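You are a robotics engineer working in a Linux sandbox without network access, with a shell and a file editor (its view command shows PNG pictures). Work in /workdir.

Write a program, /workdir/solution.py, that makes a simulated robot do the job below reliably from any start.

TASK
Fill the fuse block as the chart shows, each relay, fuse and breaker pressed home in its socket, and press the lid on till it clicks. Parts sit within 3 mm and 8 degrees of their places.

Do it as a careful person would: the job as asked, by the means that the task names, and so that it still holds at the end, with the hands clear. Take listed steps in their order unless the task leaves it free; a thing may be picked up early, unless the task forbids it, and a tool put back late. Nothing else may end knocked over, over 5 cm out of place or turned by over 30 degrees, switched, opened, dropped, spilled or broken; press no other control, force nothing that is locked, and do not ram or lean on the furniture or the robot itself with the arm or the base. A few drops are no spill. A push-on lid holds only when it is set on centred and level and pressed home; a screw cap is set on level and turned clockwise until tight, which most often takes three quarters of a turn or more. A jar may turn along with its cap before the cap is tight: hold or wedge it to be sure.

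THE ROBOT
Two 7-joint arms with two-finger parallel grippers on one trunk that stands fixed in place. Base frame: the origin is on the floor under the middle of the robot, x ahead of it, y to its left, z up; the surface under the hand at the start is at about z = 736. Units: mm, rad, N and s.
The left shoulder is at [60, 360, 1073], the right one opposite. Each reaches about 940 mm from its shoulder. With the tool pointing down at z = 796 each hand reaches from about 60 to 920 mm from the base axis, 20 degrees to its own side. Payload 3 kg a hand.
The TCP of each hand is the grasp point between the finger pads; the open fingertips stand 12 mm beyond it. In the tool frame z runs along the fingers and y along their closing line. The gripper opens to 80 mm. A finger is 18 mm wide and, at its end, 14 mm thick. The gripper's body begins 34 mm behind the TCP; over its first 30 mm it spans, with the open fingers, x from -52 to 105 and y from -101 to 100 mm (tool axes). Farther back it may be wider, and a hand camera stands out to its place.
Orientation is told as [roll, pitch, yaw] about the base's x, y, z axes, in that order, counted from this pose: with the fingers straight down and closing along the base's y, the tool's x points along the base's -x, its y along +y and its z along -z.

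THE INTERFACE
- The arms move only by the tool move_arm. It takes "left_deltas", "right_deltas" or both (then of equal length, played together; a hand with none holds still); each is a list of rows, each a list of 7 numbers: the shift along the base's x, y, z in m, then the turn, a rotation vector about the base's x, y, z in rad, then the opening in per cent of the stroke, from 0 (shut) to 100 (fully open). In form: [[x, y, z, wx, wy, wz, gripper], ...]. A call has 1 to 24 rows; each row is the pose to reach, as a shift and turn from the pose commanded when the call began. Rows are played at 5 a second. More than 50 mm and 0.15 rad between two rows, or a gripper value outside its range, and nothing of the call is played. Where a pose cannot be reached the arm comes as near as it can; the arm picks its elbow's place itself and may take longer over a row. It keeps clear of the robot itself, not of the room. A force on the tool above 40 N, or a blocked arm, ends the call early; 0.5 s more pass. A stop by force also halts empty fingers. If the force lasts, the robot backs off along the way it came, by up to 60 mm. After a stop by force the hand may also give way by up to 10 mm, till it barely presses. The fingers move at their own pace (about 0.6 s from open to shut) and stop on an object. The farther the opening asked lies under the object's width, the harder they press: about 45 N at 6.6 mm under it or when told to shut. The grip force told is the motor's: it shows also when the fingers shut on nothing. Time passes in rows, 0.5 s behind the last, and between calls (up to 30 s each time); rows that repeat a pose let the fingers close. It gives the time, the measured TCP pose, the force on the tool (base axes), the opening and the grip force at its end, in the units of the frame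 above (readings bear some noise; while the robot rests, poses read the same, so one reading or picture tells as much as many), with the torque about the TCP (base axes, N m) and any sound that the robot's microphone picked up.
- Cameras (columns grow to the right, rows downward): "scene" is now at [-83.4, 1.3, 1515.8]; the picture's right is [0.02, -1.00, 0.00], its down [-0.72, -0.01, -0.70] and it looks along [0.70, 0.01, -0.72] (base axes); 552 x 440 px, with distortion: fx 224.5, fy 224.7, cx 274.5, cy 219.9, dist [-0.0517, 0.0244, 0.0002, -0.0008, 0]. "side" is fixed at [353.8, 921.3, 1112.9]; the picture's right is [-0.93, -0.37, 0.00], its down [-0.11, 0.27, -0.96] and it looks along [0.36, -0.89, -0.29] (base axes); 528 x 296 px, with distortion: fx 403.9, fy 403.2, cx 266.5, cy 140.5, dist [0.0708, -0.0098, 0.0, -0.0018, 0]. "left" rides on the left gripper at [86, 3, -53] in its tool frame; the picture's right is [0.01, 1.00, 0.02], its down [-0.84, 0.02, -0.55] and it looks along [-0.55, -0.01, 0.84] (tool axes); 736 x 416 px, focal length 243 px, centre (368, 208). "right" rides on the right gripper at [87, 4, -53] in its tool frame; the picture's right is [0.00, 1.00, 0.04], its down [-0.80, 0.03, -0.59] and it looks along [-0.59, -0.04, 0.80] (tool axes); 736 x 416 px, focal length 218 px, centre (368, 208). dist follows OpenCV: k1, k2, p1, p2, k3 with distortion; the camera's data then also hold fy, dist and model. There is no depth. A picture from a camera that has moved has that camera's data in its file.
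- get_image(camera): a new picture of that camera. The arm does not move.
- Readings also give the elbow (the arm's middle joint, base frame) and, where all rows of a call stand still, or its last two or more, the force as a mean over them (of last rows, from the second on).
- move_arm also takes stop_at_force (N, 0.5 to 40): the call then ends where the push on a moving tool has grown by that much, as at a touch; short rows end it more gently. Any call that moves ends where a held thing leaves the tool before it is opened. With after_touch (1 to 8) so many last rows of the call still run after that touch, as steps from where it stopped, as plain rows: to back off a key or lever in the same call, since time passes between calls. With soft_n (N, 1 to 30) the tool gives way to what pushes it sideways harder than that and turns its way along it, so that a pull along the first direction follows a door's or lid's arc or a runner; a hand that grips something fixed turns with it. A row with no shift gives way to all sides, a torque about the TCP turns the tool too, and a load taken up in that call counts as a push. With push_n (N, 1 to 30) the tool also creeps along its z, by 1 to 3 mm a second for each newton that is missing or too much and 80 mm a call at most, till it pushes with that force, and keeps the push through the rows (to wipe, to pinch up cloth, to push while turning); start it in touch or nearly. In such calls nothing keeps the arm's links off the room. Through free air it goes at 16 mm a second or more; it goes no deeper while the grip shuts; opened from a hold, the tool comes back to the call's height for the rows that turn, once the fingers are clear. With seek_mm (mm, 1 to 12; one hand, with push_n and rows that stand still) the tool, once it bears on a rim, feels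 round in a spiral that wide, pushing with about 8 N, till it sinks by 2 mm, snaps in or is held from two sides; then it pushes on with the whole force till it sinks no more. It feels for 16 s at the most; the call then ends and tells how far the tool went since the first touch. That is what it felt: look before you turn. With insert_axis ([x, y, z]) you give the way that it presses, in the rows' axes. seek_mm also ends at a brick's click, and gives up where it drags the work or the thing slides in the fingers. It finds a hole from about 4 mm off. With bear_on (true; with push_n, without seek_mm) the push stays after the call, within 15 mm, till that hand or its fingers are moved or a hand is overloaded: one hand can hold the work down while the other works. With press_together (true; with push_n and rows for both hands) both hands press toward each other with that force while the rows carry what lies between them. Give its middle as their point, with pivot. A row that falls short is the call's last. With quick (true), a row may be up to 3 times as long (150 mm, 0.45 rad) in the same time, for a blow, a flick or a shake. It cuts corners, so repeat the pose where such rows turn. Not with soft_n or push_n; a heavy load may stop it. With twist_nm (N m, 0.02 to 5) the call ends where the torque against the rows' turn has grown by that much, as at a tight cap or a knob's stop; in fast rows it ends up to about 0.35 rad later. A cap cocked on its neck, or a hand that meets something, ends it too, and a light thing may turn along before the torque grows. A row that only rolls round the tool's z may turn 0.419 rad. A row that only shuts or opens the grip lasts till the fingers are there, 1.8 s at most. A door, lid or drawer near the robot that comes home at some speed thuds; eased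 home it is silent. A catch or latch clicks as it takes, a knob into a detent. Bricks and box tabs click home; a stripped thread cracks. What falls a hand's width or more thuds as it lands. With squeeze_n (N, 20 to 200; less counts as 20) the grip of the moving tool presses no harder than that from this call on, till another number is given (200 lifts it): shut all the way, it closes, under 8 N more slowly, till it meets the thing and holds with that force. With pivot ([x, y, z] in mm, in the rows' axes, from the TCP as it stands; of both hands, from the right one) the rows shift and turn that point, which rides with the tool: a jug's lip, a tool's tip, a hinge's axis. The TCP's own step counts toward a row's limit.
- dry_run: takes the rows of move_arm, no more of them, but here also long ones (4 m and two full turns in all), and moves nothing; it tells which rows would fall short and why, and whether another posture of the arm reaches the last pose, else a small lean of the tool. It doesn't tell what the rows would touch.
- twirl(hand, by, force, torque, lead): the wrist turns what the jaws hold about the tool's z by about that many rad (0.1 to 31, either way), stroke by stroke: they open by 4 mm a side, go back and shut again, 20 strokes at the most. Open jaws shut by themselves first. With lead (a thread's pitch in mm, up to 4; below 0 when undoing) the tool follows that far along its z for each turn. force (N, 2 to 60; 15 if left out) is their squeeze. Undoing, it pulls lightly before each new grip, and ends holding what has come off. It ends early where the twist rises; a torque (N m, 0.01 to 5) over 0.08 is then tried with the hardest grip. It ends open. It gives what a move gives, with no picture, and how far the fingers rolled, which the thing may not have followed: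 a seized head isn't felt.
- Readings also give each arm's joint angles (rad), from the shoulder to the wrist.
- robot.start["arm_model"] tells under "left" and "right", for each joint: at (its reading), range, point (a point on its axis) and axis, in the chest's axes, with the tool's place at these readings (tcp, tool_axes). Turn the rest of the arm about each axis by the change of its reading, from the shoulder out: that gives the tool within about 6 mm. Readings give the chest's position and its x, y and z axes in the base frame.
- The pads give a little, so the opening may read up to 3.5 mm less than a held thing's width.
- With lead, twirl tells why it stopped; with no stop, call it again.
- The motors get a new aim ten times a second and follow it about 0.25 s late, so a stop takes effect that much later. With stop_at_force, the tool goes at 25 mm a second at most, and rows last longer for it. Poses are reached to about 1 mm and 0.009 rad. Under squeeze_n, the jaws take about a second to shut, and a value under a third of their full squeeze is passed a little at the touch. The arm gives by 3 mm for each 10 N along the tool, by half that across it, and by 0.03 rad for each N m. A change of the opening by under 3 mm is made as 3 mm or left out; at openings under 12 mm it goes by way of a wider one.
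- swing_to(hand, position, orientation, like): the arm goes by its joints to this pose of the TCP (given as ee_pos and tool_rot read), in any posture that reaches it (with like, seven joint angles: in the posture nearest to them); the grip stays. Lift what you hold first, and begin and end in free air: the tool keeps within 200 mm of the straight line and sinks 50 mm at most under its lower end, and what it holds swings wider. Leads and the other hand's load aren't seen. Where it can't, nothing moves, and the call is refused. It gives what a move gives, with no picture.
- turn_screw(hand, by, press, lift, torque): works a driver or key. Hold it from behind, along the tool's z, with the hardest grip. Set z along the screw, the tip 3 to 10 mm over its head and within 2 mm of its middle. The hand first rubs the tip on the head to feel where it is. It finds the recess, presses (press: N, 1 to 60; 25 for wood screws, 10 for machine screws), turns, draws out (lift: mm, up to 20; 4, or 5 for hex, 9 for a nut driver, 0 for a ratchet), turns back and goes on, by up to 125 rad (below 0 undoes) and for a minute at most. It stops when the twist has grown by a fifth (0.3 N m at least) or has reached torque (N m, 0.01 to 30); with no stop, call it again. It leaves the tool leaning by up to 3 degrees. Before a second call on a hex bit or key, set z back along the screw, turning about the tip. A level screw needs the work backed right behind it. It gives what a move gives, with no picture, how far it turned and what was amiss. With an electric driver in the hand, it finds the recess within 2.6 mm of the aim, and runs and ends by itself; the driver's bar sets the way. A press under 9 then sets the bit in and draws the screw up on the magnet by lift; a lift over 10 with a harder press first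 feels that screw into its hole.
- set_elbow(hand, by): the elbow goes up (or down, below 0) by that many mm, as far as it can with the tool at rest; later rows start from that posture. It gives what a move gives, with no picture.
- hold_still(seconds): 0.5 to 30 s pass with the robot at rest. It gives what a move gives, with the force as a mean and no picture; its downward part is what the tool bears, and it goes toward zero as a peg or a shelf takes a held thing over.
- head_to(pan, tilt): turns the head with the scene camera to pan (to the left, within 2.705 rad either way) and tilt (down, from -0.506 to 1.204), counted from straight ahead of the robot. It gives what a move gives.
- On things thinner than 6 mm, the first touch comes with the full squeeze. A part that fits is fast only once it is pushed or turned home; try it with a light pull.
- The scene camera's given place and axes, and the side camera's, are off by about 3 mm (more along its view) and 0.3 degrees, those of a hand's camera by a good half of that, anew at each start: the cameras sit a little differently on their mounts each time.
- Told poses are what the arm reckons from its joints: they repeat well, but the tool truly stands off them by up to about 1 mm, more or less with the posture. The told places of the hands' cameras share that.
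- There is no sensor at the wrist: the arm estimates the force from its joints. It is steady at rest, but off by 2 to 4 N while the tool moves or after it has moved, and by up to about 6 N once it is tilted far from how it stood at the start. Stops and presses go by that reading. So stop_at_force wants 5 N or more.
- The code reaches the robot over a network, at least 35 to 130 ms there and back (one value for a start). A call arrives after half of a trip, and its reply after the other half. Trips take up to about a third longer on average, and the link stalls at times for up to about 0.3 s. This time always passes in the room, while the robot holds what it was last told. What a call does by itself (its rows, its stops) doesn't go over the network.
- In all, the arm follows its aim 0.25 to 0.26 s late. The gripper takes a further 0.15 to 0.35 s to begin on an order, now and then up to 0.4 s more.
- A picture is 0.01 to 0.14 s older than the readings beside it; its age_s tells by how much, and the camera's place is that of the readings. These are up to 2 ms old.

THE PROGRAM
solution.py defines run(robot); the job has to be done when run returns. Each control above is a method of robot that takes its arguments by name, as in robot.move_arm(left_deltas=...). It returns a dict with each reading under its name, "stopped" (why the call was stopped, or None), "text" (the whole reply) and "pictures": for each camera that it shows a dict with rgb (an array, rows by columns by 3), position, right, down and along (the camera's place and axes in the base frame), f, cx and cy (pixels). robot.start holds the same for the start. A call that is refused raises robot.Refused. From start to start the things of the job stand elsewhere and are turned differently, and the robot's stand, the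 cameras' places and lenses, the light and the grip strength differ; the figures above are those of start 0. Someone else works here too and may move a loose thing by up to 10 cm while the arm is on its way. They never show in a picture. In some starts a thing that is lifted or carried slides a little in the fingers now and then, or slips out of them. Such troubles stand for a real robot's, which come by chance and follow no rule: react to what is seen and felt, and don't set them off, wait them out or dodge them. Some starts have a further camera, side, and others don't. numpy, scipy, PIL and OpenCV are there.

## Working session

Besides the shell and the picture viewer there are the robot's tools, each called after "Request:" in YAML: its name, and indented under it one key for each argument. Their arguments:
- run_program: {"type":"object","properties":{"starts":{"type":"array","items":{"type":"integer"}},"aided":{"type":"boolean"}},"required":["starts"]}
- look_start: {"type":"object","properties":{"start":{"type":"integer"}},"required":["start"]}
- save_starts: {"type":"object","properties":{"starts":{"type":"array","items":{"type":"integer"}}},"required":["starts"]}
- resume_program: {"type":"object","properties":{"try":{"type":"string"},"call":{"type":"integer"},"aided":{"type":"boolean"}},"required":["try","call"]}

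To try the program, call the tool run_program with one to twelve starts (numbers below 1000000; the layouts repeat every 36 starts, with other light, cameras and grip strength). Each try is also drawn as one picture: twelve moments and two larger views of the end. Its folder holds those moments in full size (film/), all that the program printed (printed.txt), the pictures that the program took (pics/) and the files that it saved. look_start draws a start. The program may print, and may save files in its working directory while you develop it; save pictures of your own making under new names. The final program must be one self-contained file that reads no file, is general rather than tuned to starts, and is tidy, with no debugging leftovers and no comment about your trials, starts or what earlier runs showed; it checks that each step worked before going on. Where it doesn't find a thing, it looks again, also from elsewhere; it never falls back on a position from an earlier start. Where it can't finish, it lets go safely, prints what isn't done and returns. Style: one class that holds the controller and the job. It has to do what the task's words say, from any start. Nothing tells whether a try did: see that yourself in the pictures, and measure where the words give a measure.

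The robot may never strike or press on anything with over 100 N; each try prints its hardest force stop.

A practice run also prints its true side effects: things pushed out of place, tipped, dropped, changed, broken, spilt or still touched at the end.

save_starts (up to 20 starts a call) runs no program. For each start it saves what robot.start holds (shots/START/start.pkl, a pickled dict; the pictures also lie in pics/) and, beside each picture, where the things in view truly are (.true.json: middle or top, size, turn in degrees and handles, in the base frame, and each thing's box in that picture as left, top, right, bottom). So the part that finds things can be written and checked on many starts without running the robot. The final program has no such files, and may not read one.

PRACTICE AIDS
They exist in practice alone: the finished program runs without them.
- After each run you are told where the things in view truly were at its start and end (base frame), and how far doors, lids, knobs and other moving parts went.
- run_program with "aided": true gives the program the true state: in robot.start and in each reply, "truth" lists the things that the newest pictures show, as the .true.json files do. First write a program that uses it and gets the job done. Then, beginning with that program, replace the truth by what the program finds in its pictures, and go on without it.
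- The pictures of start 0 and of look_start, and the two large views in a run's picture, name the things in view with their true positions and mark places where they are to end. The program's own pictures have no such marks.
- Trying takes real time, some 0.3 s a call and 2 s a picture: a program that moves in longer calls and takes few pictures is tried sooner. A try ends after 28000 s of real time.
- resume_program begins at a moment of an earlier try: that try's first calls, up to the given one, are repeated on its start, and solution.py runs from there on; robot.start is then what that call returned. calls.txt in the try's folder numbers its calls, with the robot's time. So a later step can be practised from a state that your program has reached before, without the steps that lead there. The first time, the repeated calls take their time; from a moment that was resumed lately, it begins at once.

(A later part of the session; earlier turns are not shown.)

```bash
                roll, pitch, yaw, rise = grid(*[(-0.35, 0, 0.35)] * 2, np.arange(4) * np.pi / 2, (2, 6, 10))
                guesses = turn(roll, pitch) @ turn(z=yaw) @ level.pose
                guesses[:, :3, 3] = place(level.pose) + rise[:, None] * UP
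                leaning = fit(level.shape, guesses, views, FREE)
                leaning.score -= 0.1
                matches.append(leaning)
        part = best_of(matches)
        part.tint = tint_at(views, apply(part.pose, part.shape.points[len(part.shape.steps):][:8]))
        return part

    def find_parts(self, views, centre, radius):
        """Replace what is known of the loose parts near a point by what the views show there."""
        solids = self.solids()
        found = []
        for index, surface in enumerate(self.surfaces):
            points = top_points(surface, 4) + 6 * UP
            near = length((points - centre)[..., :2]) < radius
            odd = oddness(views, points, solids) * near if near.any() else near
            while odd.max() > 0.5:
                spot = points.reshape(-1, 3)[ndimage.gaussian_filter(odd, 1.5).argmax()]
                part = self.identify(spot - 6 * UP, self.clearest(views, spot, 3) or views[:1], index > 1)
                part.odd = odd.max()
                odd[length(points - spot) < 14] = 0
                if part.score > 0.35:
                    odd[length((points - place(part.pose))[..., :2]) < 26] = 0
                found.append(part)
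        return found
EOF
cat > src/40_plan.py <<'EOF'

    def solids(self):
        """Boxes round all that stands on the table, except the loose parts."""
        seated = [socket for socket in self.sockets if socket.filled]
        return np.concatenate([self.fixtures, boxes_of(self.lids), boxes_of(seated)])
EOF
cat >> src/12_things.py <<'EOF'


WORK_AREA = box(385, 590, (-1, 0))
EOF
cat > dev.py <<'EOF'
import os; os.environ['OMP_NUM_THREADS']=os.environ['OPENBLAS_NUM_THREADS']='1'
import pickle,time,sys,ds,glob
open('_all.py','w').write(''.join(open(f).read() for f in sorted(glob.glob('src/*.py'))))
from _all import *
from mont import mont
np.set_printoptions(precision=2,suppress=True,linewidth=200); cv2.setNumThreads(1)
def setup(s):
    log,truth,_=ds.load(s); log=[e for e in log if e[1]!='scene']
    class R: start=pickle.load(open(f'shots/{s}/start.pkl','rb'))
    j=FuseBlockJob(R); V=[]
    for e in log: j.state=e[2]; V.append(j.make_view(e[1],e[3])); V[-1].tag=e[0]
    j.calibrate([v for v in V if v.tag=='cal'])
    for v in V: j.correct(v); develop(v,j.neutral[v.hand])
    return j,V,truth
def kind(t): return [n for n in('lid','chart',*PARTS) if n in t['name']][0]
def crop(v,shape,T,n=90,z=2.5,c=None):
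    u=project(v,place(T) if c is None else c); im=cv2.resize(cv2.getRectSubPix(v.rgb[:,:,::-1].copy(),(n,n),tuple(np.clip(u,0,(735,415)))),None,fx=z,fy=z,interpolation=cv2.INTER_CUBIC)
    if shape is not None:
        m=len(shape.steps); eye=place(inverse(T)@v.camera); P=shape.points[:m]
        vis=(((eye-P)*shape.faces[0]).sum(1)>0)|(((eye-P)*shape.faces[1]).sum(1)>0); vis&=shape.on_body[:m]|~hidden(eye[None],P,shape.boxes[:1])
        for a,b in zip(*[((project(v,apply(T,(P+s*shape.steps)[vis]))-u)*z+n*z/2-.5)*16 for s in(-.3,.3)]): cv2.line(im,tuple(a.astype(int).tolist()),tuple(b.astype(int).tolist()),(255,0,255),1,cv2.LINE_AA,4)
    return im
EOF
cat > t8.py <<'EOF'
from dev import *
for s in map(int,sys.argv[1:]):
    j,V,truth=setup(s); t0=time.time(); G=j.ground
    ch=j.read_chart([v for v in V if v.tag=='chart']); print(s,'chart',round(ch.score,2),place(inverse(G)@ch.pose),[(round(heading(x.tint)/DEG),round(float(length(x.tint)),2)) for x in j.sockets[7:]],round(time.time()-t0))
    sv=[v for v in V if v.tag in('survey','cal')]
    j.fixtures=np.concatenate([G@stretch(j.scale)@BLOCK_BOXES,[ch.pose@stretch(j.scale)@box(143,198,(-120,1))]])
    H=[j.find_holder(h,sv) for h in HANDS]; print([(round(h.score,2),place(inverse(G)@h.pose)) for h in H],round(time.time()-t0))
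    j.fixtures=np.concatenate([j.fixtures,boxes_of(H)]); j.surfaces=[G@WORK_AREA,j.fixtures[0],*boxes_of(H)]
    L=j.find_lid(sv); j.lids=[L]; t=[t for t in truth if kind(t)=='lid'][0]; print('lid',round(L.score,2),place(L.pose)-t['centre'],(heading(L.pose[:,1])/DEG-t['yaw']+90)%180-90,round(time.time()-t0))
    F=j.find_parts(sv,place(G),1e4); used=set()
    for p in sorted(F,key=lambda p:-p.score):
        c=place(p.pose@shift(z=-p.shape.travel/2)); i=np.argmin([length(c-t['centre']) for t in truth]); t=truth[i]
        print(f"{p.score:.2f} {p.odd:.2f} {p.shape.name[:5]} {t['name'][:5]} {length(c-t['centre']):.0f}",round(heading(p.tint)/DEG) if p.shape.name=='fuse' else '',place(inverse(G)@p.pose).round() if length(c-t['centre'])>6 else '',end=' | ')
    print(round(time.time()-t0))
EOF
(python t8.py 25 23 > /tmp/a.txt 2>&1 &  python t8.py 10 2 > /tmp/b.txt 2>&1; wait); cat /tmp/a.txt /tmp/b.txt
```

```text
25 chart 0.5 [ 315.53 -143.79  133.28] [(41, 0.45), (69, 0.13), (160, 0.15), (127, 0.03), (50, 0.36), (36, 0.1), (114, 0.08), (90, 0.03)] 2
[(np.float64(0.55), array([-38.24, 255.42,   0.  ])), (np.float64(0.48), array([ -38.5 , -254.91,    0.  ]))] 2
lid 0.63 [-0.72  0.21 -7.64] 0.14199678400882476 3
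0.71 0.97 small small 0   | 0.70 0.99 fuse yello 1 56  | 0.66 0.99 fuse red f 1 2  | 0.61 0.99 small small 1   | 0.61 0.99 fuse orang 0 28  | 0.60 0.99 fuse green 0 126  | 0.59 0.99 fuse blue  0 -137  | 0.58 0.99 large large 1   | 0.58 0.54 break orang 41  [ 67. -81.   5.] | 0.57 0.99 small small 1   | 0.53 0.61 break green 51  [ -70. -339.   14.] | 0.52 0.90 small small 68  [-64. 346.  12.] | 0.51 0.61 fuse blue  1 -137  | 0.51 0.99 small small 1   | 0.49 0.99 large large 1   | 0.49 0.54 small small 2   | 0.48 0.61 small small 1   | 0.48 0.59 small small 110  [-11. -72.  58.] | 0.48 0.99 large large 1   | 0.45 0.99 break circu 1   | 0.45 0.77 break circu 112  [ 12. -26.  50.] | 0.45 0.90 small small 7  [-62. 286.  30.] | 0.44 0.59 small circu 99  [15. 30. 58.] | 0.44 0.96 break small 143  [-59. -75.  50.] | 0.43 0.77 break small 76  [ 44. -78.  50.] | 0.43 0.77 small circu 124  [-15.  30.  58.] | 0.43 0.77 break circu 77  [45. 27. 60.] | 0.43 0.90 break orang 62  [ 78. -27.  17.] | 0.43 0.77 break small 149  [-25. -28.  58.] | 0.42 0.94 fuse green 1 119  | 0.42 0.99 break circu 4   | 0.41 0.90 large yello 77  [ 170. -192.   15.] | 0.41 0.77 small circu 113  [-3. 77. 49.] | 0.41 0.90 large green 111  [  76. -401.   24.] | 0.40 0.96 break large 117  [-60.  76.  50.] | 0.40 0.90 break small 81  [-14. 349.  15.] | 0.40 0.96 break circu 102  [ 51. -27.  62.] | 0.40 0.59 break small 89  [ 17. -63.  50.] | 0.38 0.61 break small 80  [  2. 240.  15.] | 0.38 0.90 small small 107  [ -1. 192.  13.] | 0.38 0.59 small large 136  [-56. -25.  56.] | 0.38 0.77 small large 114  [-61.  20.  52.] | 0.38 0.90 break circu 73  [55. 97. 34.] | 0.38 0.90 small blue  82  [ -68. -281.   12.] | 0.38 0.69 break small 76  [ -8. 340.  21.] | 0.38 0.96 break small 111  [-20. -82.  51.] | 0.38 0.90 break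 small 182  [315.  54.  14.] | 0.37 0.96 break large 133  [-59. -39.  50.] | 0.37 0.69 break small 103  [-65. 170.  24.] | 0.36 0.96 break circu 80  [44. 91. 50.] | 0.36 0.61 break small 66  [  2. 298.  15.] | 0.36 0.95 break large 155  [270.  88.   3.] | 0.36 0.77 break circu 73  [55. 76. 50.] | 0.36 0.90 break small 217  [333.  88.  27.] | 0.36 0.54 break green 30  [  -3. -330.   15.] | 0.36 0.90 break green 57  [ -71. -329.   15.] | 0.36 0.90 small small 92  [  -8. -195.    8.] | 0.35 0.96 break small 76  [ 16. -83.  47.] | 0.35 0.77 break large 127  [-44.  77.  47.] | 0.35 0.96 small circu 77  [54.  2. 52.] | 0.35 0.96 break large 109  [-58.  40.  50.] | 0.35 0.99 break large 157  [266.  89.  14.] | 0.35 0.90 break small 39  [-77. 241.  16.] | 0.35 0.90 small red f 100  [ -68. -187.    8.] | 0.34 0.90 break small 32  [-77. 311.  15.] | 0.34 0.59 break circu 86  [33. 47. 58.] | 0.34 0.96 break circu 70  [55. 77. 47.] | 0.34 0.59 small small 115  [-29. -86.  56.] | 0.34 0.96 break small 68  [ 45. -81.  46.] | 0.34 0.90 break green 29  [  -3. -323.   14.] | 0.34 0.90 small small 100  [257. -64.  12.] | 0.33 0.96 break small 67  [ 45. -84.  50.] | 0.33 0.96 small small 132  [-52. -84.  53.] | 0.33 0.61 small red f 107  [ -68. -169.    8.] | 0.33 0.54 break large 157  [266.  89.  14.] | 0.33 0.90 large fuse  106  [  95. -396.   13.] | 0.33 0.95 break large 157  [266.  89.  14.] | 0.32 0.90 break small 21  [-78. 268.  14.] | 0.32 0.96 small orang 74  [ 56. -74.  56.] | 0.32 0.96 break large 120  [-60.   5.  50.] | 0.32 0.77 break small 68  [ 45. -91.  50.] | 0.31 0.90 break small 100  [ -37. -162.   14.] | 0.31 0.54 small small 13  [-68. 297.  27.] | 0.31 0.96 break orang 79  [ 59. -63.  64.] | 0.31 0.90 break green 104  [-77. 171.  14.] | 0.31 0.96 small large 133  [-59.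 -26.  52.] | 0.31 0.90 small red f 89  [ -72. -227.   12.] | 0.31 0.54 small small 35  [-75. 253.  31.] | 0.31 0.96 break circu 52  [74. 36. 50.] | 0.31 0.90 small small 106  [ 251. -104.   12.] | 0.31 0.96 break circu 52  [74. 36. 50.] | 0.31 0.90 break circu 2   | 0.31 0.61 small circu 213  [-390.  105.   12.] | 0.31 0.90 small circu 214  [-390.  105.   12.] | 0.30 0.90 small red f 89  [ -73. -235.   13.] | 0.30 0.95 break large 212  [330. 100.  27.] | 0.30 0.90 large circu 119  [ -1. 118.  15.] | 0.30 0.93 break small 95  [ -9. 207.  24.] | 0.30 0.90 small green 112  [-70. 164.  12.] | 0.30 0.90 break large 127  [-65. -31.  35.] | 0.30 0.98 small large 112  [-60.  90.  47.] | 0.30 0.90 large small 82  [  46. -213.   15.] | 0.30 0.90 break small 104  [256. -79.  15.] | 0.30 0.90 break green 55  [  -3. -294.   14.] | 0.30 0.61 break large 104  [-65.  76.  36.] | 0.30 0.96 break circu 113  [-2. 90. 47.] | 0.30 0.90 small small 136  [ 250. -140.   14.] | 0.29 0.75 break large 114  [-60.  57.  50.] | 0.29 0.90 large small 65  [  -2. -120.   13.] | 0.29 0.94 break small 55  [-10. 257.  24.] | 0.29 0.90 break small 371  [-396.  423.    5.] | 0.29 0.90 fuse fuse  118 46 [ 116. -413.   25.] | 0.29 0.90 small circu 194  [-395.   60.    8.] | 0.29 0.90 small small 154  [267.  72.   5.] | 0.29 0.61 break small 143  [-65. -62.  35.] | 0.29 0.54 small small 35  [-75. 253.  31.] | 0.28 0.90 break circu 3   | 0.28 0.90 break small 122  [ -60. -162.   14.] | 0.28 0.96 small small 73  [ 13. -89.  48.] | 0.28 0.90 small small 76  [ -11. -164.   13.] | 0.28 0.90 small green 326  [-394.  375.    8.] | 0.28 0.90 fuse fuse  117 46 [ 124. -412.   25.] | 0.28 0.96 break circu 105  [23. 90. 58.] | 0.28 0.90 break small 374  [-397.  430.    5.] | 0.28 0.90 small small 126  [265.  22.  12.] | 0.27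 0.90 small small 134  [267.  34.  12.] | 0.27 0.99 small orang 71  [ 58. -86.  53.] | 0.27 0.61 break small 120  [-37. 165.  21.] | 0.27 0.90 small green 329  [-394.  368.    8.] | 0.27 0.90 large fuse  112  [  79. -400.   15.] | 0.27 0.90 small yello 149  [ 252. -201.    8.] | 0.26 0.90 small small 124  [-10. 164.  21.] | 0.26 0.90 small circu 193  [-395.   57.    8.] | 0.26 0.69 small small 37  [-68. 311.  27.] | 0.26 0.96 break large 128  [-44.  91.  50.] | 0.26 0.95 small green 304  [-394.  333.    8.] | 0.26 0.61 fuse fuse  115 45 [ 153. -406.   25.] | 0.26 0.90 break small 85  [-78. 196.  14.] | 0.26 0.54 break small 62  [-10. 307.  24.] | 0.26 0.93 break small 62  [-10. 307.  24.] | 0.26 0.96 small circu 140  [-28.  91.  50.] | 0.25 0.90 fuse fuse  117 46 [ 170. -403.   25.] | 0.25 0.69 break small 49  [-65. 237.  24.] | 0.25 0.90 large large 6   | 0.25 0.90 break small 95  [261. -37.   6.] | 0.25 0.90 break small 364  [-398.  411.    5.] | 0.25 0.90 break green 74  [  -3. -268.   15.] | 0.24 0.97 small small 138  [-62. -92.  52.] | 0.24 0.90 break large 169  [293. 101.  15.] | 0.24 0.90 small green 298  [-390.  329.   12.] | 0.24 0.90 small green 352  [-394.  399.    8.] | 0.24 0.90 small large 186  [301.  94.  13.] | 0.24 0.54 break small 76  [-67. 204.  24.] | 0.24 0.99 small large 197  [316.  89.  12.] | 0.23 0.54 break small 61  [-68. 339.  23.] | 0.23 0.90 large yello 75  [ 169. -190.   15.] | 0.23 0.90 small green 219  [-391.  134.   12.] | 0.23 0.54 break small 66  [-42. 339.  18.] | 0.23 0.90 small circu 189  [-391.   57.   12.] | 0.22 0.90 small small 100  [255. -15.  15.] | 0.21 0.90 break green 103  [  -3. -239.   15.] | 0.21 0.90 small circu 2   | 0.20 0.90 small small 12  [  58. -127.   13.] | 0.20 0.95 break green 292  [-388.  321.   15.] | 0.19 0.90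 large large 7  [125. 169.  12.] | 0.19 0.90 large circu 123  [  0. 118.  13.] | 0.19 0.90 large orang 36  [ 93. -59.  13.] | 0.19 0.90 small circu 179  [-391.   32.   12.] | 0.19 0.99 small circu 70  [60. 90. 48.] | 0.19 0.61 large large 6  [126. 172.  12.] | 0.19 0.90 large small 127  [-66. -93.  15.] | 0.19 0.90 small green 224  [-394.  143.    8.] | 0.17 0.61 fuse green 140 49 [-31. 122.   1.] | 0.17 0.54 large small 114  [ -49. -104.   15.] | 0.16 0.90 large large 7  [-159.   51.   15.] | 0.16 0.90 small green 283  [-390.  305.   12.] | 0.16 0.90 fuse yello 24 47 [ 105. -176.    4.] | 0.16 0.90 fuse yello 24 47 [ 106. -176.    4.] | 0.15 0.90 large yello 65  [ 149. -194.   15.]10 chart 0.35 [301.13 -97.69 129.99] [(87, 0.03), (49, 0.04), (126, 0.24), (-163, 0.04), (121, 0.0), (12, 0.05), (-135, 0.0), (41, 0.12)] 2
[(np.float64(0.57), array([-38.76, 255.72,   0.  ])), (np.float64(0.52), array([ -38.77, -255.04,    0.  ]))] 2
lid 0.62 [-0.08 -0.46 -6.99] 0.31055397439034493 2
0.72 0.99 small small 0   | 0.59 0.99 large large 1   | 0.59 0.99 break circu 1   | 0.59 0.98 small small 1   | 0.57 0.79 small small 1   | 0.56 0.99 break circu 1   | 0.55 0.99 large large 1   | 0.54 0.95 small small 1   | 0.54 0.98 small small 0   | 0.53 0.99 large large 1   | 0.52 0.95 small small 2   | 0.49 0.75 break large 133  [ 1. 73. 48.] | 0.48 0.95 small circu 92  [ -68. -335.    8.] | 0.47 0.98 small small 1   | 0.47 0.95 break small 161  [ -6. 345.   5.] | 0.47 0.95 small small 106  [-75. 339.  12.] | 0.45 0.87 break yello 119  [  7. -30.  57.] | 0.45 0.75 break large 159  [21. 27. 48.] | 0.45 0.88 break small 111  [ 57. -70.  65.] | 0.43 0.88 break large 102  [45. 75. 46.] | 0.43 0.75 break yello 119  [-19. -26.  48.] | 0.42 0.87 break large 131  [52. 27. 48.] | 0.42 0.96 break large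 77  [60. 93. 25.] | 0.41 0.95 break large 91  [  0. 215.  14.] | 0.41 0.87 break yello 76  [ 11. -83.  48.] | 0.41 0.95 break large 120  [  0. 260.  14.] | 0.41 0.87 break green 104  [-48. -32.  48.] | 0.40 0.87 break yello 64  [-22. -82.  48.] | 0.40 0.98 break large 274  [375. 170.  14.] | 0.40 0.95 large large 1   | 0.40 0.95 break large 83  [  0. 196.  14.] | 0.40 0.95 break circu 50  [ -74. -174.   14.] | 0.39 0.95 break small 112  [-78. 290.  15.] | 0.39 0.87 break large 129  [-55.  74.  48.] | 0.39 0.98 break large 199  [322. 117.  14.] | 0.39 0.95 large large 2   | 0.39 0.95 break large 71  [240. -37.  14.] | 0.39 0.87 break yello 86  [ 44. -83.  48.] | 0.38 0.79 large large 1   | 0.38 0.95 break circu 76  [  -4. -323.   14.] | 0.38 0.98 small small 289  [408. 215.   8.] | 0.38 0.62 small orang 57  [ -10. -271.   26.] | 0.38 0.95 small circu 66  [ -39. -344.   12.] | 0.38 0.95 break large 89  [27. 96. 30.] | 0.38 0.96 break large 102  [ 72. -27.  14.] | 0.37 0.95 break large 135  [  1. 279.  14.] | 0.37 0.96 small large 67  [239.   8.   6.] | 0.37 0.87 small large 138  [ 47. -21.  62.] | 0.37 0.87 small green 149  [-27.  26.  51.] | 0.37 0.92 break small 158  [ -9. 337.  18.] | 0.37 0.95 break large 106  [-78. 203.  15.] | 0.37 0.95 small red f 65  [ -71. -228.   13.] | 0.36 0.96 small large 210  [344. 109.  23.] | 0.36 0.87 small yello 87  [-54. -71.  56.] | 0.36 0.95 large large 1   | 0.36 0.95 break small 115  [-78. 235.  15.] | 0.36 0.69 break large 108  [-65. 172.  24.] | 0.36 0.95 small large 103  [-69. 166.  12.] | 0.36 0.98 small large 146  [241. 109.  12.] | 0.35 0.96 break large 88  [-10. 164.  14.] | 0.35 0.95 small red f 95  [ -71. -284.   13.] | 0.35 0.62 break circu 61  [ -64. -172.   24.] | 0.35 0.96 break small 172  [273. 219.  14.] | 0.35 0.95 break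 yello 68  [-65. -85.  31.] | 0.35 0.87 break large 125  [56. 56. 57.] | 0.35 0.62 break circu 86  [ -42. -329.   24.] | 0.35 0.87 small large 118  [24. 76. 55.] | 0.34 0.96 small large 73  [243. -31.  12.] | 0.34 0.99 small small 156  [236. 211.   9.] | 0.34 0.95 break small 260  [358. 183.  27.] | 0.34 0.95 small orang 57  [  -9. -184.    8.] | 0.34 0.91 break small 161  [ -9. 306.  24.] | 0.34 0.95 small small 157  [236. 211.   9.] | 0.34 0.96 small small 156  [236. 211.   9.] | 0.34 0.98 small small 157  [236. 211.   9.] | 0.34 0.98 break small 259  [356. 183.  27.] | 0.34 0.87 break green 133  [-54.  26.  48.] | 0.34 0.99 small large 146  [241. 120.  12.] | 0.33 0.87 break large 131  [-13.  74.  48.] | 0.33 0.98 break small 221  [319. 197.  14.] | 0.33 0.88 small large 119  [-3. 86. 55.] | 0.33 0.95 break large 116  [-52.  97.  32.] | 0.33 0.95 small large 84  [241.  40.  12.] | 0.33 0.95 break circu 1   | 0.33 0.87 small large 99  [53. 82. 51.] | 0.33 0.98 break large 218  [337. 129.  14.] | 0.33 0.79 break large 218  [337. 130.  14.] | 0.33 0.98 break small 224  [321. 196.  14.] | 0.33 0.95 break small 224  [321. 196.  14.] | 0.33 0.95 break yello 62  [-64. -95.  23.] | 0.33 0.95 small red f 85  [ -71. -266.   12.] | 0.33 0.87 small large 127  [54.  2. 51.] | 0.33 0.95 large large 3   | 0.33 0.97 small small 259  [356. 182.  13.] | 0.33 0.87 break large 119  [-56.  89.  44.] | 0.32 0.95 break large 154  [263. 106.  17.] | 0.32 0.98 break small 197  [296. 208.  14.] | 0.32 0.75 break green 90  [-71. -32.  57.] | 0.32 0.73 break circu 69  [ -16. -338.   20.] | 0.32 0.96 break small 261  [376. 211.  27.] | 0.32 0.79 break small 159  [239. 214.  15.] | 0.32 0.98 break small 261  [376. 211.  27.] | 0.32 0.98 small small 211  [299. 184.  12.] | 0.32 0.95 break large 128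  [239.  95.  14.] | 0.32 0.95 break green 80  [ 241. -107.   14.] | 0.32 0.96 small green 83  [243. -95.  12.] | 0.32 0.95 small circu 61  [  -6. -338.   13.] | 0.32 0.97 large large 97  [  0. 116.  14.] | 0.32 0.95 break large 74  [241. -44.  14.] | 0.32 0.95 small small 208  [-390.  172.   12.] | 0.32 0.95 break large 90  [241. -74.  14.] | 0.31 0.91 break large 95  [-10. 209.  24.] | 0.31 0.95 break circu 1   | 0.31 0.96 small large 150  [242. 124.  12.] | 0.31 0.98 small large 220  [309. 153.   6.] | 0.31 0.62 small circu 85  [ -11. -321.   26.] | 0.31 0.62 small orang 86  [ -45. -277.   26.] | 0.31 0.75 small large 132  [-54.  54.  51.] | 0.31 0.92 break large 130  [-10. 258.  24.] | 0.31 0.62 small circu 55  [ -72. -171.   30.] | 0.31 0.96 break small 260  [377. 214.  27.] | 0.31 0.98 break large 154  [233. 197.  11.] | 0.31 0.95 small large 150  [ -2. 295.  13.] | 0.31 0.62 break red f 96  [ -75. -290.   34.] | 0.31 0.96 break small 163  [243. 200.   3.] | 0.31 0.97 break small 203  [-389.  168.   15.] | 0.31 0.98 small small 195  [296. 216.   8.] | 0.31 0.96 break large 108  [240.  70.  14.] | 0.31 0.87 break green 114  [-57.   2.  48.] | 0.31 0.68 break small 121  [-69. 329.  24.] | 0.31 0.95 break small 257  [376. 219.  27.] | 0.31 0.95 break orang 55  [  -3. -281.   14.] | 0.30 0.98 small small 86  [ 47. -90.  47.] | 0.30 0.87 break yello 71  [-44. -85.  48.] | 0.30 0.95 break large 161  [241. 200.   4.] | 0.30 0.87 small large 127  [ 55. -39.  55.] | 0.30 0.98 break large 162  [239. 149.  27.] | 0.30 0.96 break large 162  [239. 149.  27.] | 0.30 0.97 small small 207  [-396.  193.    8.] | 0.30 0.87 break large 99  [43. 89. 48.] | 0.30 0.95 small small 141  [-46. 343.  12.] | 0.30 0.97 break small 243  [366. 230.  27.] | 0.30 0.87 break large 110  [21. 89. 57.]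 | 0.30 0.62 break circu 96  [ -64. -331.   24.] | 0.30 0.96 break large 266  [378. 155.  27.] | 0.29 0.62 small circu 79  [ -44. -330.   26.] | 0.29 0.95 break circu 1   | 0.29 0.75 small yello 88  [ 36. -89.  55.] | 0.29 0.95 large orang 83  [ 101. -238.   14.] | 0.29 0.95 small small 217  [-390.  140.   12.] | 0.29 0.62 break yello 45  [ -20. -173.   24.] | 0.29 0.62 break red f 69  [ -74. -216.   32.] | 0.29 0.96 small small 151  [246. 223.  13.] | 0.29 0.55 break yello 50  [ -17. -172.   24.] | 0.29 0.95 break small 223  [339. 223.  14.] | 0.29 0.95 large large 7  [ 80. 168.  18.] | 0.29 0.95 break small 227  [313. 182.  14.] | 0.29 0.62 break red f 79  [ -74. -252.   32.] | 0.28 0.96 small large 167  [248. 133.   8.] | 0.28 0.95 small small 193  [294. 211.  13.] | 0.28 0.95 break small 88  [ 75. -78.  28.] | 0.28 0.62 small red f 71  [ -67. -209.   26.] | 0.28 0.95 small small 165  [-22. 343.  12.] | 0.28 0.95 break yello 55  [ -64. -164.   14.] | 0.28 0.95 break green 75  [ 237. -144.   27.] | 0.28 0.96 small small 211  [298. 183.  12.] | 0.28 0.62 small orang 48  [ -13. -225.   30.] | 0.28 0.98 break large 169  [273. 118.  23.] | 0.27 0.97 small small 202  [-392.  198.   12.] | 0.27 0.98 small small 218  [-389.  137.   12.] | 0.27 0.62 small orang 46  [ -13. -229.   30.] | 0.27 0.99 break large 161  [238. 160.  27.] | 0.27 0.96 break large 87  [53. 91. 49.] | 0.27 0.95 break large 161  [238. 161.  27.] | 0.26 0.95 break green 75  [-67. -30.  35.] | 0.26 0.95 break yello 44  [ -44. -163.    3.] | 0.26 0.95 break large 115  [-63.  74.  34.] | 0.26 0.97 small yello 40  [ -37. -166.   12.] | 0.26 0.79 small small 118  [-76. 254.  12.] | 0.26 0.95 small large 111  [-59.  91.  29.] | 0.26 0.63 break circu 100  [ -74. -338.   34.] | 0.26 0.95 break green 82  [-66. -17.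  34.] | 0.26 0.98 small large 170  [289. 116.   8.] | 0.26 0.68 small small 121  [-75. 286.  30.] | 0.26 0.95 break large 117  [-39. 164.  14.] | 0.26 0.95 break circu 1   | 0.25 0.98 small yello 35  [ -13. -166.   12.] | 0.25 0.62 small orang 81  [ -52. -231.   30.] | 0.25 0.93 break large 119  [-57.  88.  40.] | 0.25 0.95 large large 7  [-155.  130.   16.] | 0.25 0.98 break large 176  [247. 164.   5.] | 0.25 0.88 break large 140  [-32.  89.  48.] | 0.25 0.98 break small 167  [268. 221.  14.] | 0.25 0.98 small large 198  [292. 149.   8.] | 0.25 0.95 large large 95  [  0. 115.  13.] | 0.25 0.96 large large 95  [  0. 115.  13.] | 0.25 0.98 small large 192  [292. 142.   8.] | 0.25 0.79 small green 95  [-59.  -3.  29.] | 0.25 0.95 small large 192  [292. 142.   8.] | 0.25 0.95 small large 192  [292. 142.   8.] | 0.25 0.93 small yello 77  [-60. -83.  50.] | 0.25 0.95 large yello 38  [   3. -110.   14.] | 0.24 0.95 break green 72  [-67. -38.  36.] | 0.24 0.68 small small 119  [-76. 233.  30.] | 0.24 0.95 small large 203  [293. 146.  16.] | 0.23 0.95 small large 199  [292. 150.   8.] | 0.23 0.57 break small 134  [-42. 339.  19.] | 0.23 0.95 break large 62  [229.   9.  33.] | 0.23 0.79 break green 66  [-66. -72.  32.] | 0.23 0.62 small yello 58  [ -16. -189.   30.] | 0.23 0.95 break yello 66  [ 13. -85.  27.] | 0.23 0.95 small small 4   | 0.23 0.63 small circu 76  [ -10. -321.   26.] | 0.23 0.98 small small 192  [281. 199.  23.] | 0.22 0.98 large yello 34  [ -20. -104.   14.] | 0.22 0.96 large orang 79  [ 103. -237.   14.] | 0.22 0.95 large orang 79  [ 103. -237.   14.] | 0.22 0.95 small small 218  [-388.  414.   12.] | 0.22 0.95 large orang 83  [ 100. -238.   15.] | 0.21 0.87 small circu 62  [ -12. -338.   18.] | 0.21 0.95 break green 86  [ 230. -190.   11.] | 0.21 0.96 large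 yello 60  [-62. -93.  14.] | 0.21 0.97 small small 216  [-387.  411.   12.] | 0.21 0.95 small small 223  [-385.  120.   12.] | 0.21 0.95 break green 102  [-63.  11.  34.] | 0.21 0.96 break blue  4   | 0.21 0.96 break blue  4   | 0.21 0.99 break blue  4   | 0.20 0.96 large small 65  [ 61. -99.  14.] | 0.20 0.98 small small 217  [-389.  398.   12.] | 0.20 0.62 small orang 83  [ -10. -314.   26.] | 0.20 0.97 small large 56  [226. -17.  25.] | 0.20 0.95 break large 114  [-60.  87.  37.] | 0.19 0.96 small small 224  [-391.  424.    8.] | 0.19 0.62 break orang 61  [  -8. -279.   32.] | 0.18 0.63 small orang 56  [ -11. -279.   26.] | 0.17 0.95 large circu 63  [  54. -416.   23.] | 0.17 0.96 break blue  4   | 0.17 0.96 break blue  4   | 0.17 0.98 break orang 21  [   4. -230.    5.] | 0.17 0.96 break circu 28  [-127. -193.    5.] | 0.16 0.95 break circu 28  [-127. -193.    5.] | 0.16 0.96 large fuse  96  [ 133. -246.   14.] | 0.16 0.96 break orang 36  [  -6. -249.   14.] | 0.16 0.95 small small 215  [-391.  384.   12.] | 0.15 0.96 break green 7  [-128.  -65.    5.] | 0.15 0.95 large circu 77  [  68. -381.   13.] | 0.14 0.99 break orang 3   | 0.14 0.95 large fuse  74  [  69. -371.   14.] | 0.14 0.96 large yello 39  [ -46. -105.   14.] | 0.14 0.95 large fuse  58  [  80. -324.   14.] | 0.14 0.95 break green 4   | 0.14 0.98 small large 233  [-391.  100.   12.] | 0.14 0.99 break green 4   | 0.14 0.95 large fuse  70  [  89. -290.   14.] | 0.13 0.95 large orang 73  [  89. -265.   23.] | 0.13 0.95 large large 10  [-154.  129.   17.] | 0.13 0.98 small small 196  [-377.  364.   12.] | 0.12 0.96 break green 6  [ 163. -128.    5.] | 0.12 0.99 break green 6  [ 163. -128.    5.] | 0.12 0.95 break green 6  [ 163. -128.    5.] | 0.12 0.95 large fuse  69  [  72. -339.   23.] | 0.12 0.96 break green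 3   | 0.12 0.96 break green 21  [-117.  -61.   27.] | 0.12 0.96 break green 4   | 0.12 0.95 break large 123  [-62.  49.  22.] | 0.11 0.97 break orang 7  [  26. -236.    5.] | 0.11 0.96 large fuse  89  [ 154. -249.   14.] | 0.11 0.96 large fuse  95  [ 177. -256.   14.] | 0.10 0.62 small orang 47  [ -12. -251.   26.] | 0.10 0.98 break red f 10  [-134. -210.    5.] | 0.10 0.95 break red f 10  [-134. -210.    5.] | 0.09 0.96 break green 4   | 0.09 0.95 break green 4   | 0.09 0.99 break yello 7  [ -19. -133.    5.] | 0.09 0.95 small large 120  [-41.  94.  30.] | 0.08 0.96 small yello 74  [ 29. -82.  22.] | 0.08 0.96 break red f 4   | 0.08 0.96 break red f 4   | 0.07 0.62 small yello 50  [ -11. -172.   26.] | 0.07 0.96 break yello 16  [  -9. -133.   15.] | 0.05 0.95 large fuse  98  [ 202. -261.   14.] | 0.04 0.79 break green 6  [ 163. -129.    4.] | 0.03 0.95 break green 3   | 0.02 0.95 break orang 38  [  -1. -213.   14.] | 0.01 0.95 break orang 5   | 0.01 0.96 break orang 5   | 0.00 0.96 large large 12  [ 85. 184.  14.] | -0.00 0.95 small large 93  [69. 81.  8.] | -0.03 0.95 large large 12  [-163.  141.    8.] | -0.05 0.79 large large 23  [173.   8.  13.] | -0.05 0.95 large fuse  104  [ 165. -241.   13.] | -0.06 0.95 large large 16  [-160.  141.   13.] | -0.25 0.95 break yello 30  [   7. -145.    5.] | -0.29 0.95 large large 37  [ 95. 204.  14.] | -0.40 0.96 large small 215  [-397.  334.   23.] | -0.40 0.96 large large 244  [-397.   70.   23.] | -0.40 0.95 large small 216  [-397.  314.   23.] | -0.40 0.95 large blue  245  [-397.   50.   23.] | -0.40 0.95 large yello 35  [ -37. -162.   23.] | -0.40 0.79 large small 204  [-397.  226.   23.] | 218
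< truncated lines 8-11 >
...small large 245  [346. 274.  12.] | 0.42 0.74 break green 106  [ 76. -36.  22.] | 0.42 0.96 break yello 79  [-49. -77.  50.] | 0.42 0.68 break large 93  [75. 55. 14.] | 0.41 0.68 break yello 63  [  -2. -184.   14.] | 0.41 0.95 small small 97  [-44.  50.  58.] | 0.41 0.92 large small 135  [-393.   88.   15.] | 0.40 0.91 break large 226  [325. 264.  14.] | 0.39 0.91 break large 279  [372. 290.  27.] | 0.39 0.68 small small 90  [  1. 331.  12.] | 0.39 0.68 small circu 51  [ -72. -330.   12.] | 0.39 0.96 break blue  78  [-56.  28.  48.] | 0.39 0.96 small large 118  [44. 73. 52.] | 0.39 0.96 break blue  102  [-20. -26.  50.] | 0.39 0.96 break green 65  [ 45. -83.  48.] | 0.38 0.80 break yello 51  [ -70. -175.   17.] | 0.38 0.96 break yello 79  [-16. -79.  47.] | 0.37 0.96 break green 125  [ 57. -23.  59.] | 0.37 0.97 break large 185  [260. 270.  16.] | 0.37 0.87 break large 238  [351. 258.  15.] | 0.37 0.68 break green 48  [ -75. -286.   27.] | 0.36 0.96 break large 118  [55. 76. 49.] | 0.36 0.68 break green 47  [ -74. -248.   27.] | 0.36 0.96 break green 73  [ 47. -76.  55.] | 0.36 0.52 break large 122  [  1. 259.  34.] | 0.36 0.95 break yello 75  [-17. -78.  49.] | 0.36 0.68 break small 119  [  2. 303.  15.] | 0.35 0.91 break large 208  [292. 272.  14.] | 0.35 0.96 small green 83  [ 55. -63.  56.] | 0.35 0.52 break small 79  [-79. 242.  33.] | 0.35 0.80 break yello 98  [  -2. -224.   14.] | 0.34 0.68 break small 97  [-78. 332.  14.] | 0.34 0.84 small green 66  [ 43. -94.  52.] | 0.34 0.96 break large 122  [58. 49. 70.] | 0.34 0.87 small green 109  [  -9. -286.    8.] | 0.34 0.68 break circu 82  [ -34. -351.   15.] | 0.34 0.87 small large 121  [258. 171.  10.] | 0.34 0.87 break small 138  [-385.  114.   15.] | 0.34 0.96 small blue  71  [-63. -25.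  52.] | 0.34 0.92 break small 137  [-385.  114.   15.] | 0.33 0.87 break green 114  [  -2. -246.   15.] | 0.33 0.96 small small 102  [-37.  73.  58.] | 0.33 0.68 small green 115  [  -5. -305.   12.] | 0.33 0.96 break yello 74  [-46. -79.  49.] | 0.33 0.94 small large 247  [349. 273.  12.] | 0.33 0.76 small large 108  [261. 119.   8.] | 0.32 0.68 break yello 88  [  -2. -214.   14.] | 0.32 0.96 break yello 77  [-60. -76.  50.] | 0.32 0.96 small large 126  [55. -1. 52.] | 0.32 0.96 small small 79  [-61.  79.  56.] | 0.32 0.92 small yello 54  [  -9. -172.   20.] | 0.32 0.80 small large 101  [259.  86.  22.] | 0.32 0.87 break circu 2   | 0.32 0.73 break small 119  [-58. 160.  33.] | 0.31 0.52 break small 122  [-65. 169.  24.] | 0.31 0.92 small circu 189  [-394. -118.    8.] | 0.31 0.96 break large 122  [42. 86. 55.] | 0.31 0.94 large large 121  [ -3. 120.  24.] | 0.31 0.78 small circu 189  [-394. -118.    8.] | 0.31 0.80 break circu 2   | 0.31 0.76 small large 130  [265. 190.   8.] | 0.31 0.52 break large 104  [  1. 214.  34.] | 0.30 0.87 break circu 2   | 0.30 0.95 small green 68  [ 58. -85.  50.] | 0.30 0.52 break large 112  [-10. 207.  24.] | 0.30 0.80 break orang 101  [243. -50.  19.] | 0.30 0.96 small small 78  [-60.  84.  52.] | 0.30 0.87 large large 11  [148. 121.  14.] | 0.30 0.92 break large 134  [ -8. 256.  24.] | 0.30 0.94 small large 218  [313. 266.  24.] | 0.30 0.74 break large 83  [249.  48.  19.] | 0.29 0.96 small small 80  [-60.  91.  48.] | 0.29 0.76 break circu 194  [-396. -135.    5.] | 0.29 0.97 break yello 70  [-61. -83.  47.] | 0.29 0.92 small circu 179  [-393. -100.    8.] | 0.29 0.96 break small 139  [10. 87. 50.] | 0.29 0.84 break small 85  [-58.  44.  50.] | 0.29 0.92 break small 139  [ -8. 286.  24.] | 0.28 0.92 break circu 194  [-392. -151.   15.]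 | 0.28 0.94 break large 116  [-11. 207.  24.] | 0.28 0.87 break large 156  [261. 224.  17.] | 0.28 0.74 break circu 203  [-396. -167.    5.] | 0.28 0.68 break large 100  [249. -22.  15.] | 0.28 0.96 break small 84  [-47.  89.  43.] | 0.28 0.87 break large 227  [308. 285.  33.] | 0.28 0.91 break circu 216  [-393. -192.    5.] | 0.28 0.96 break blue  78  [-61.   1.  60.] | 0.28 0.96 break blue  82  [-59. -62.  50.] | 0.27 0.87 small large 83  [249.  27.  12.] | 0.27 0.96 small green 76  [ 21. -93.  56.] | 0.27 0.96 break small 116  [-12.  89.  46.] | 0.27 0.68 small large 134  [  1. 279.  12.] | 0.27 0.87 break large 101  [63. 92. 28.] | 0.27 0.68 small small 87  [-76. 224.  31.] | 0.26 0.74 break circu 294  [-397. -442.    5.] | 0.26 0.63 break small 108  [-70. 331.  24.] | 0.26 0.68 break small 63  [-63.  62.  31.] | 0.26 0.80 small circu 171  [-389.  -72.   12.] | 0.26 0.92 small circu 171  [-389.  -72.   12.] | 0.26 0.91 break large 116  [-10. 164.  23.] | 0.26 0.74 large fuse  121  [ 238. -210.   15.] | 0.26 0.68 large fuse  117  [ 255. -223.   13.] | 0.26 0.73 small small 79  [ -6. 342.  14.] | 0.25 0.91 break small 94  [-41.  98.  15.] | 0.25 0.52 break large 112  [-11. 192.  24.] | 0.25 0.87 break small 127  [-42. 167.  14.] | 0.25 0.92 small circu 285  [-393. -417.    8.] | 0.25 0.80 break small 116  [-64. 164.  24.] | 0.25 0.63 break small 81  [-68. 260.  24.] | 0.24 0.91 small circu 220  [-391. -194.    8.] | 0.24 0.74 break small 65  [-67.  84.  40.] | 0.23 0.96 small large 120  [31. 91. 52.] | 0.23 0.94 large yello 47  [  -2. -120.   15.] | 0.22 0.91 small circu 299  [-393. -447.    8.] | 0.22 0.87 large small 68  [-63.  96.  13.] | 0.22 0.92 break circu 275  [-387. -396.   15.] | 0.22 0.81 small yello 76  [-60. -76.  50.] | 0.22 0.76 break circu 275  [-387.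 -397.   15.] | 0.22 0.52 break small 92  [ -7. 331.  24.] | 0.22 0.99 small green 68  [ 60. -82.  53.] | 0.20 0.78 small circu 272  [-389. -374.   12.] | 0.20 0.92 large yello 45  [  -0. -119.   13.] | 0.20 0.87 large yello 52  [-65. -97.  15.] | 0.20 0.80 large large 8  [170.  46.  12.] | 0.20 0.87 large fuse  112  [ 240. -217.   15.] | 0.19 0.52 break small 114  [  2. 305.  29.] | 0.19 0.99 small large 110  [54. 92. 52.] | 0.19 0.92 small circu 270  [-389. -364.   12.] | 0.19 0.97 break small 78  [-68.  92.  60.] | 0.19 0.91 small large 122  [19. 91. 24.] | 0.18 0.91 small large 107  [51. 89. 31.] | 0.18 0.80 break circu 266  [-386. -356.   15.] | 0.18 0.94 small small 157  [-393.  -39.    3.] | 0.17 0.52 small small 91  [ -9. 334.  27.] | 0.16 0.92 large green 123  [ 113. -237.   24.] | 0.16 0.87 break circu 301  [-396. -464.    5.] | 0.16 0.52 break large 117  [ -9. 170.  24.] | 0.15 0.68 large fuse  96  [ 123. -272.   13.] | 0.15 0.87 break yello 40  [  -1. -113.    5.] | 0.15 0.74 break circu 2   | 0.14 0.68 small small 148  [-391.  137.    8.] | 0.13 0.92 small circu 268  [-389. -338.   12.] | 0.13 0.91 large fuse  100  [ 205. -227.   13.] | 0.13 0.87 break circu 263  [-384. -320.   15.] | 0.13 0.74 break small 181  [-394.  174.    5.] | 0.13 0.74 large large 104  [ 31. 112.  15.] | 0.13 0.68 large fuse  98  [ 156. -412.   24.] | 0.13 0.92 break small 181  [-393.  175.    5.] | 0.12 0.91 small green 57  [ 39. -87.  26.] | 0.12 0.68 large fuse  61  [ 138. -336.   15.] | 0.11 0.68 large fuse  65  [ 145. -357.   13.] | 0.11 0.91 large fuse  98  [ 158. -234.   15.] | 0.11 0.92 large fuse  101  [ 184. -223.   18.] | 0.11 0.68 break small 155  [-390.  -41.    6.] | 0.10 0.94 break small 179  [-393.  172.    5.] | 0.10 0.68 large fuse  73  [ 129. -301.   15.] | 0.07 0.87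 large large 4   | 0.07 0.87 small large 114  [  6. 115.  12.] | 0.07 0.94 small small 145  [-389.  -13.   12.] | 0.07 0.87 small small 145  [-389.  -13.   12.] | 0.07 0.87 large large 32  [192.  46.  15.] | 0.07 0.80 large large 9  [102. 183.  11.] | 0.07 0.91 large large 32  [192.  46.  15.] | 0.06 0.68 large orang 109  [ 174. -215.   25.] | 0.05 0.91 large large 7  [148. 125.  15.] | 0.05 0.87 break small 181  [-391.  192.    5.] | 0.05 0.68 break red f 20  [-140.  -80.   15.] | 0.03 0.87 large green 123  [ 113. -237.   24.] | 0.02 0.80 large fuse  111  [ 133. -239.   13.] | 0.02 0.94 break small 128  [-386.   27.   15.] | 0.02 0.68 large small 115  [-377.   46.   24.] | -0.01 0.87 large large 18  [ 89. 200.  15.] | -0.05 0.52 break large 114  [ -5. 170.  24.] | -0.05 0.94 large small 125  [-394.   52.   15.] | -0.05 0.87 large small 132  [-394.   14.   15.] | -0.40 0.68 large yello 26  [ -43. -115.   24.] | -0.40 0.68 large circu 278  [-395. -291.   24.] | -0.40 0.68 large fuse  106  [ 129. -403.   24.] | 175
```

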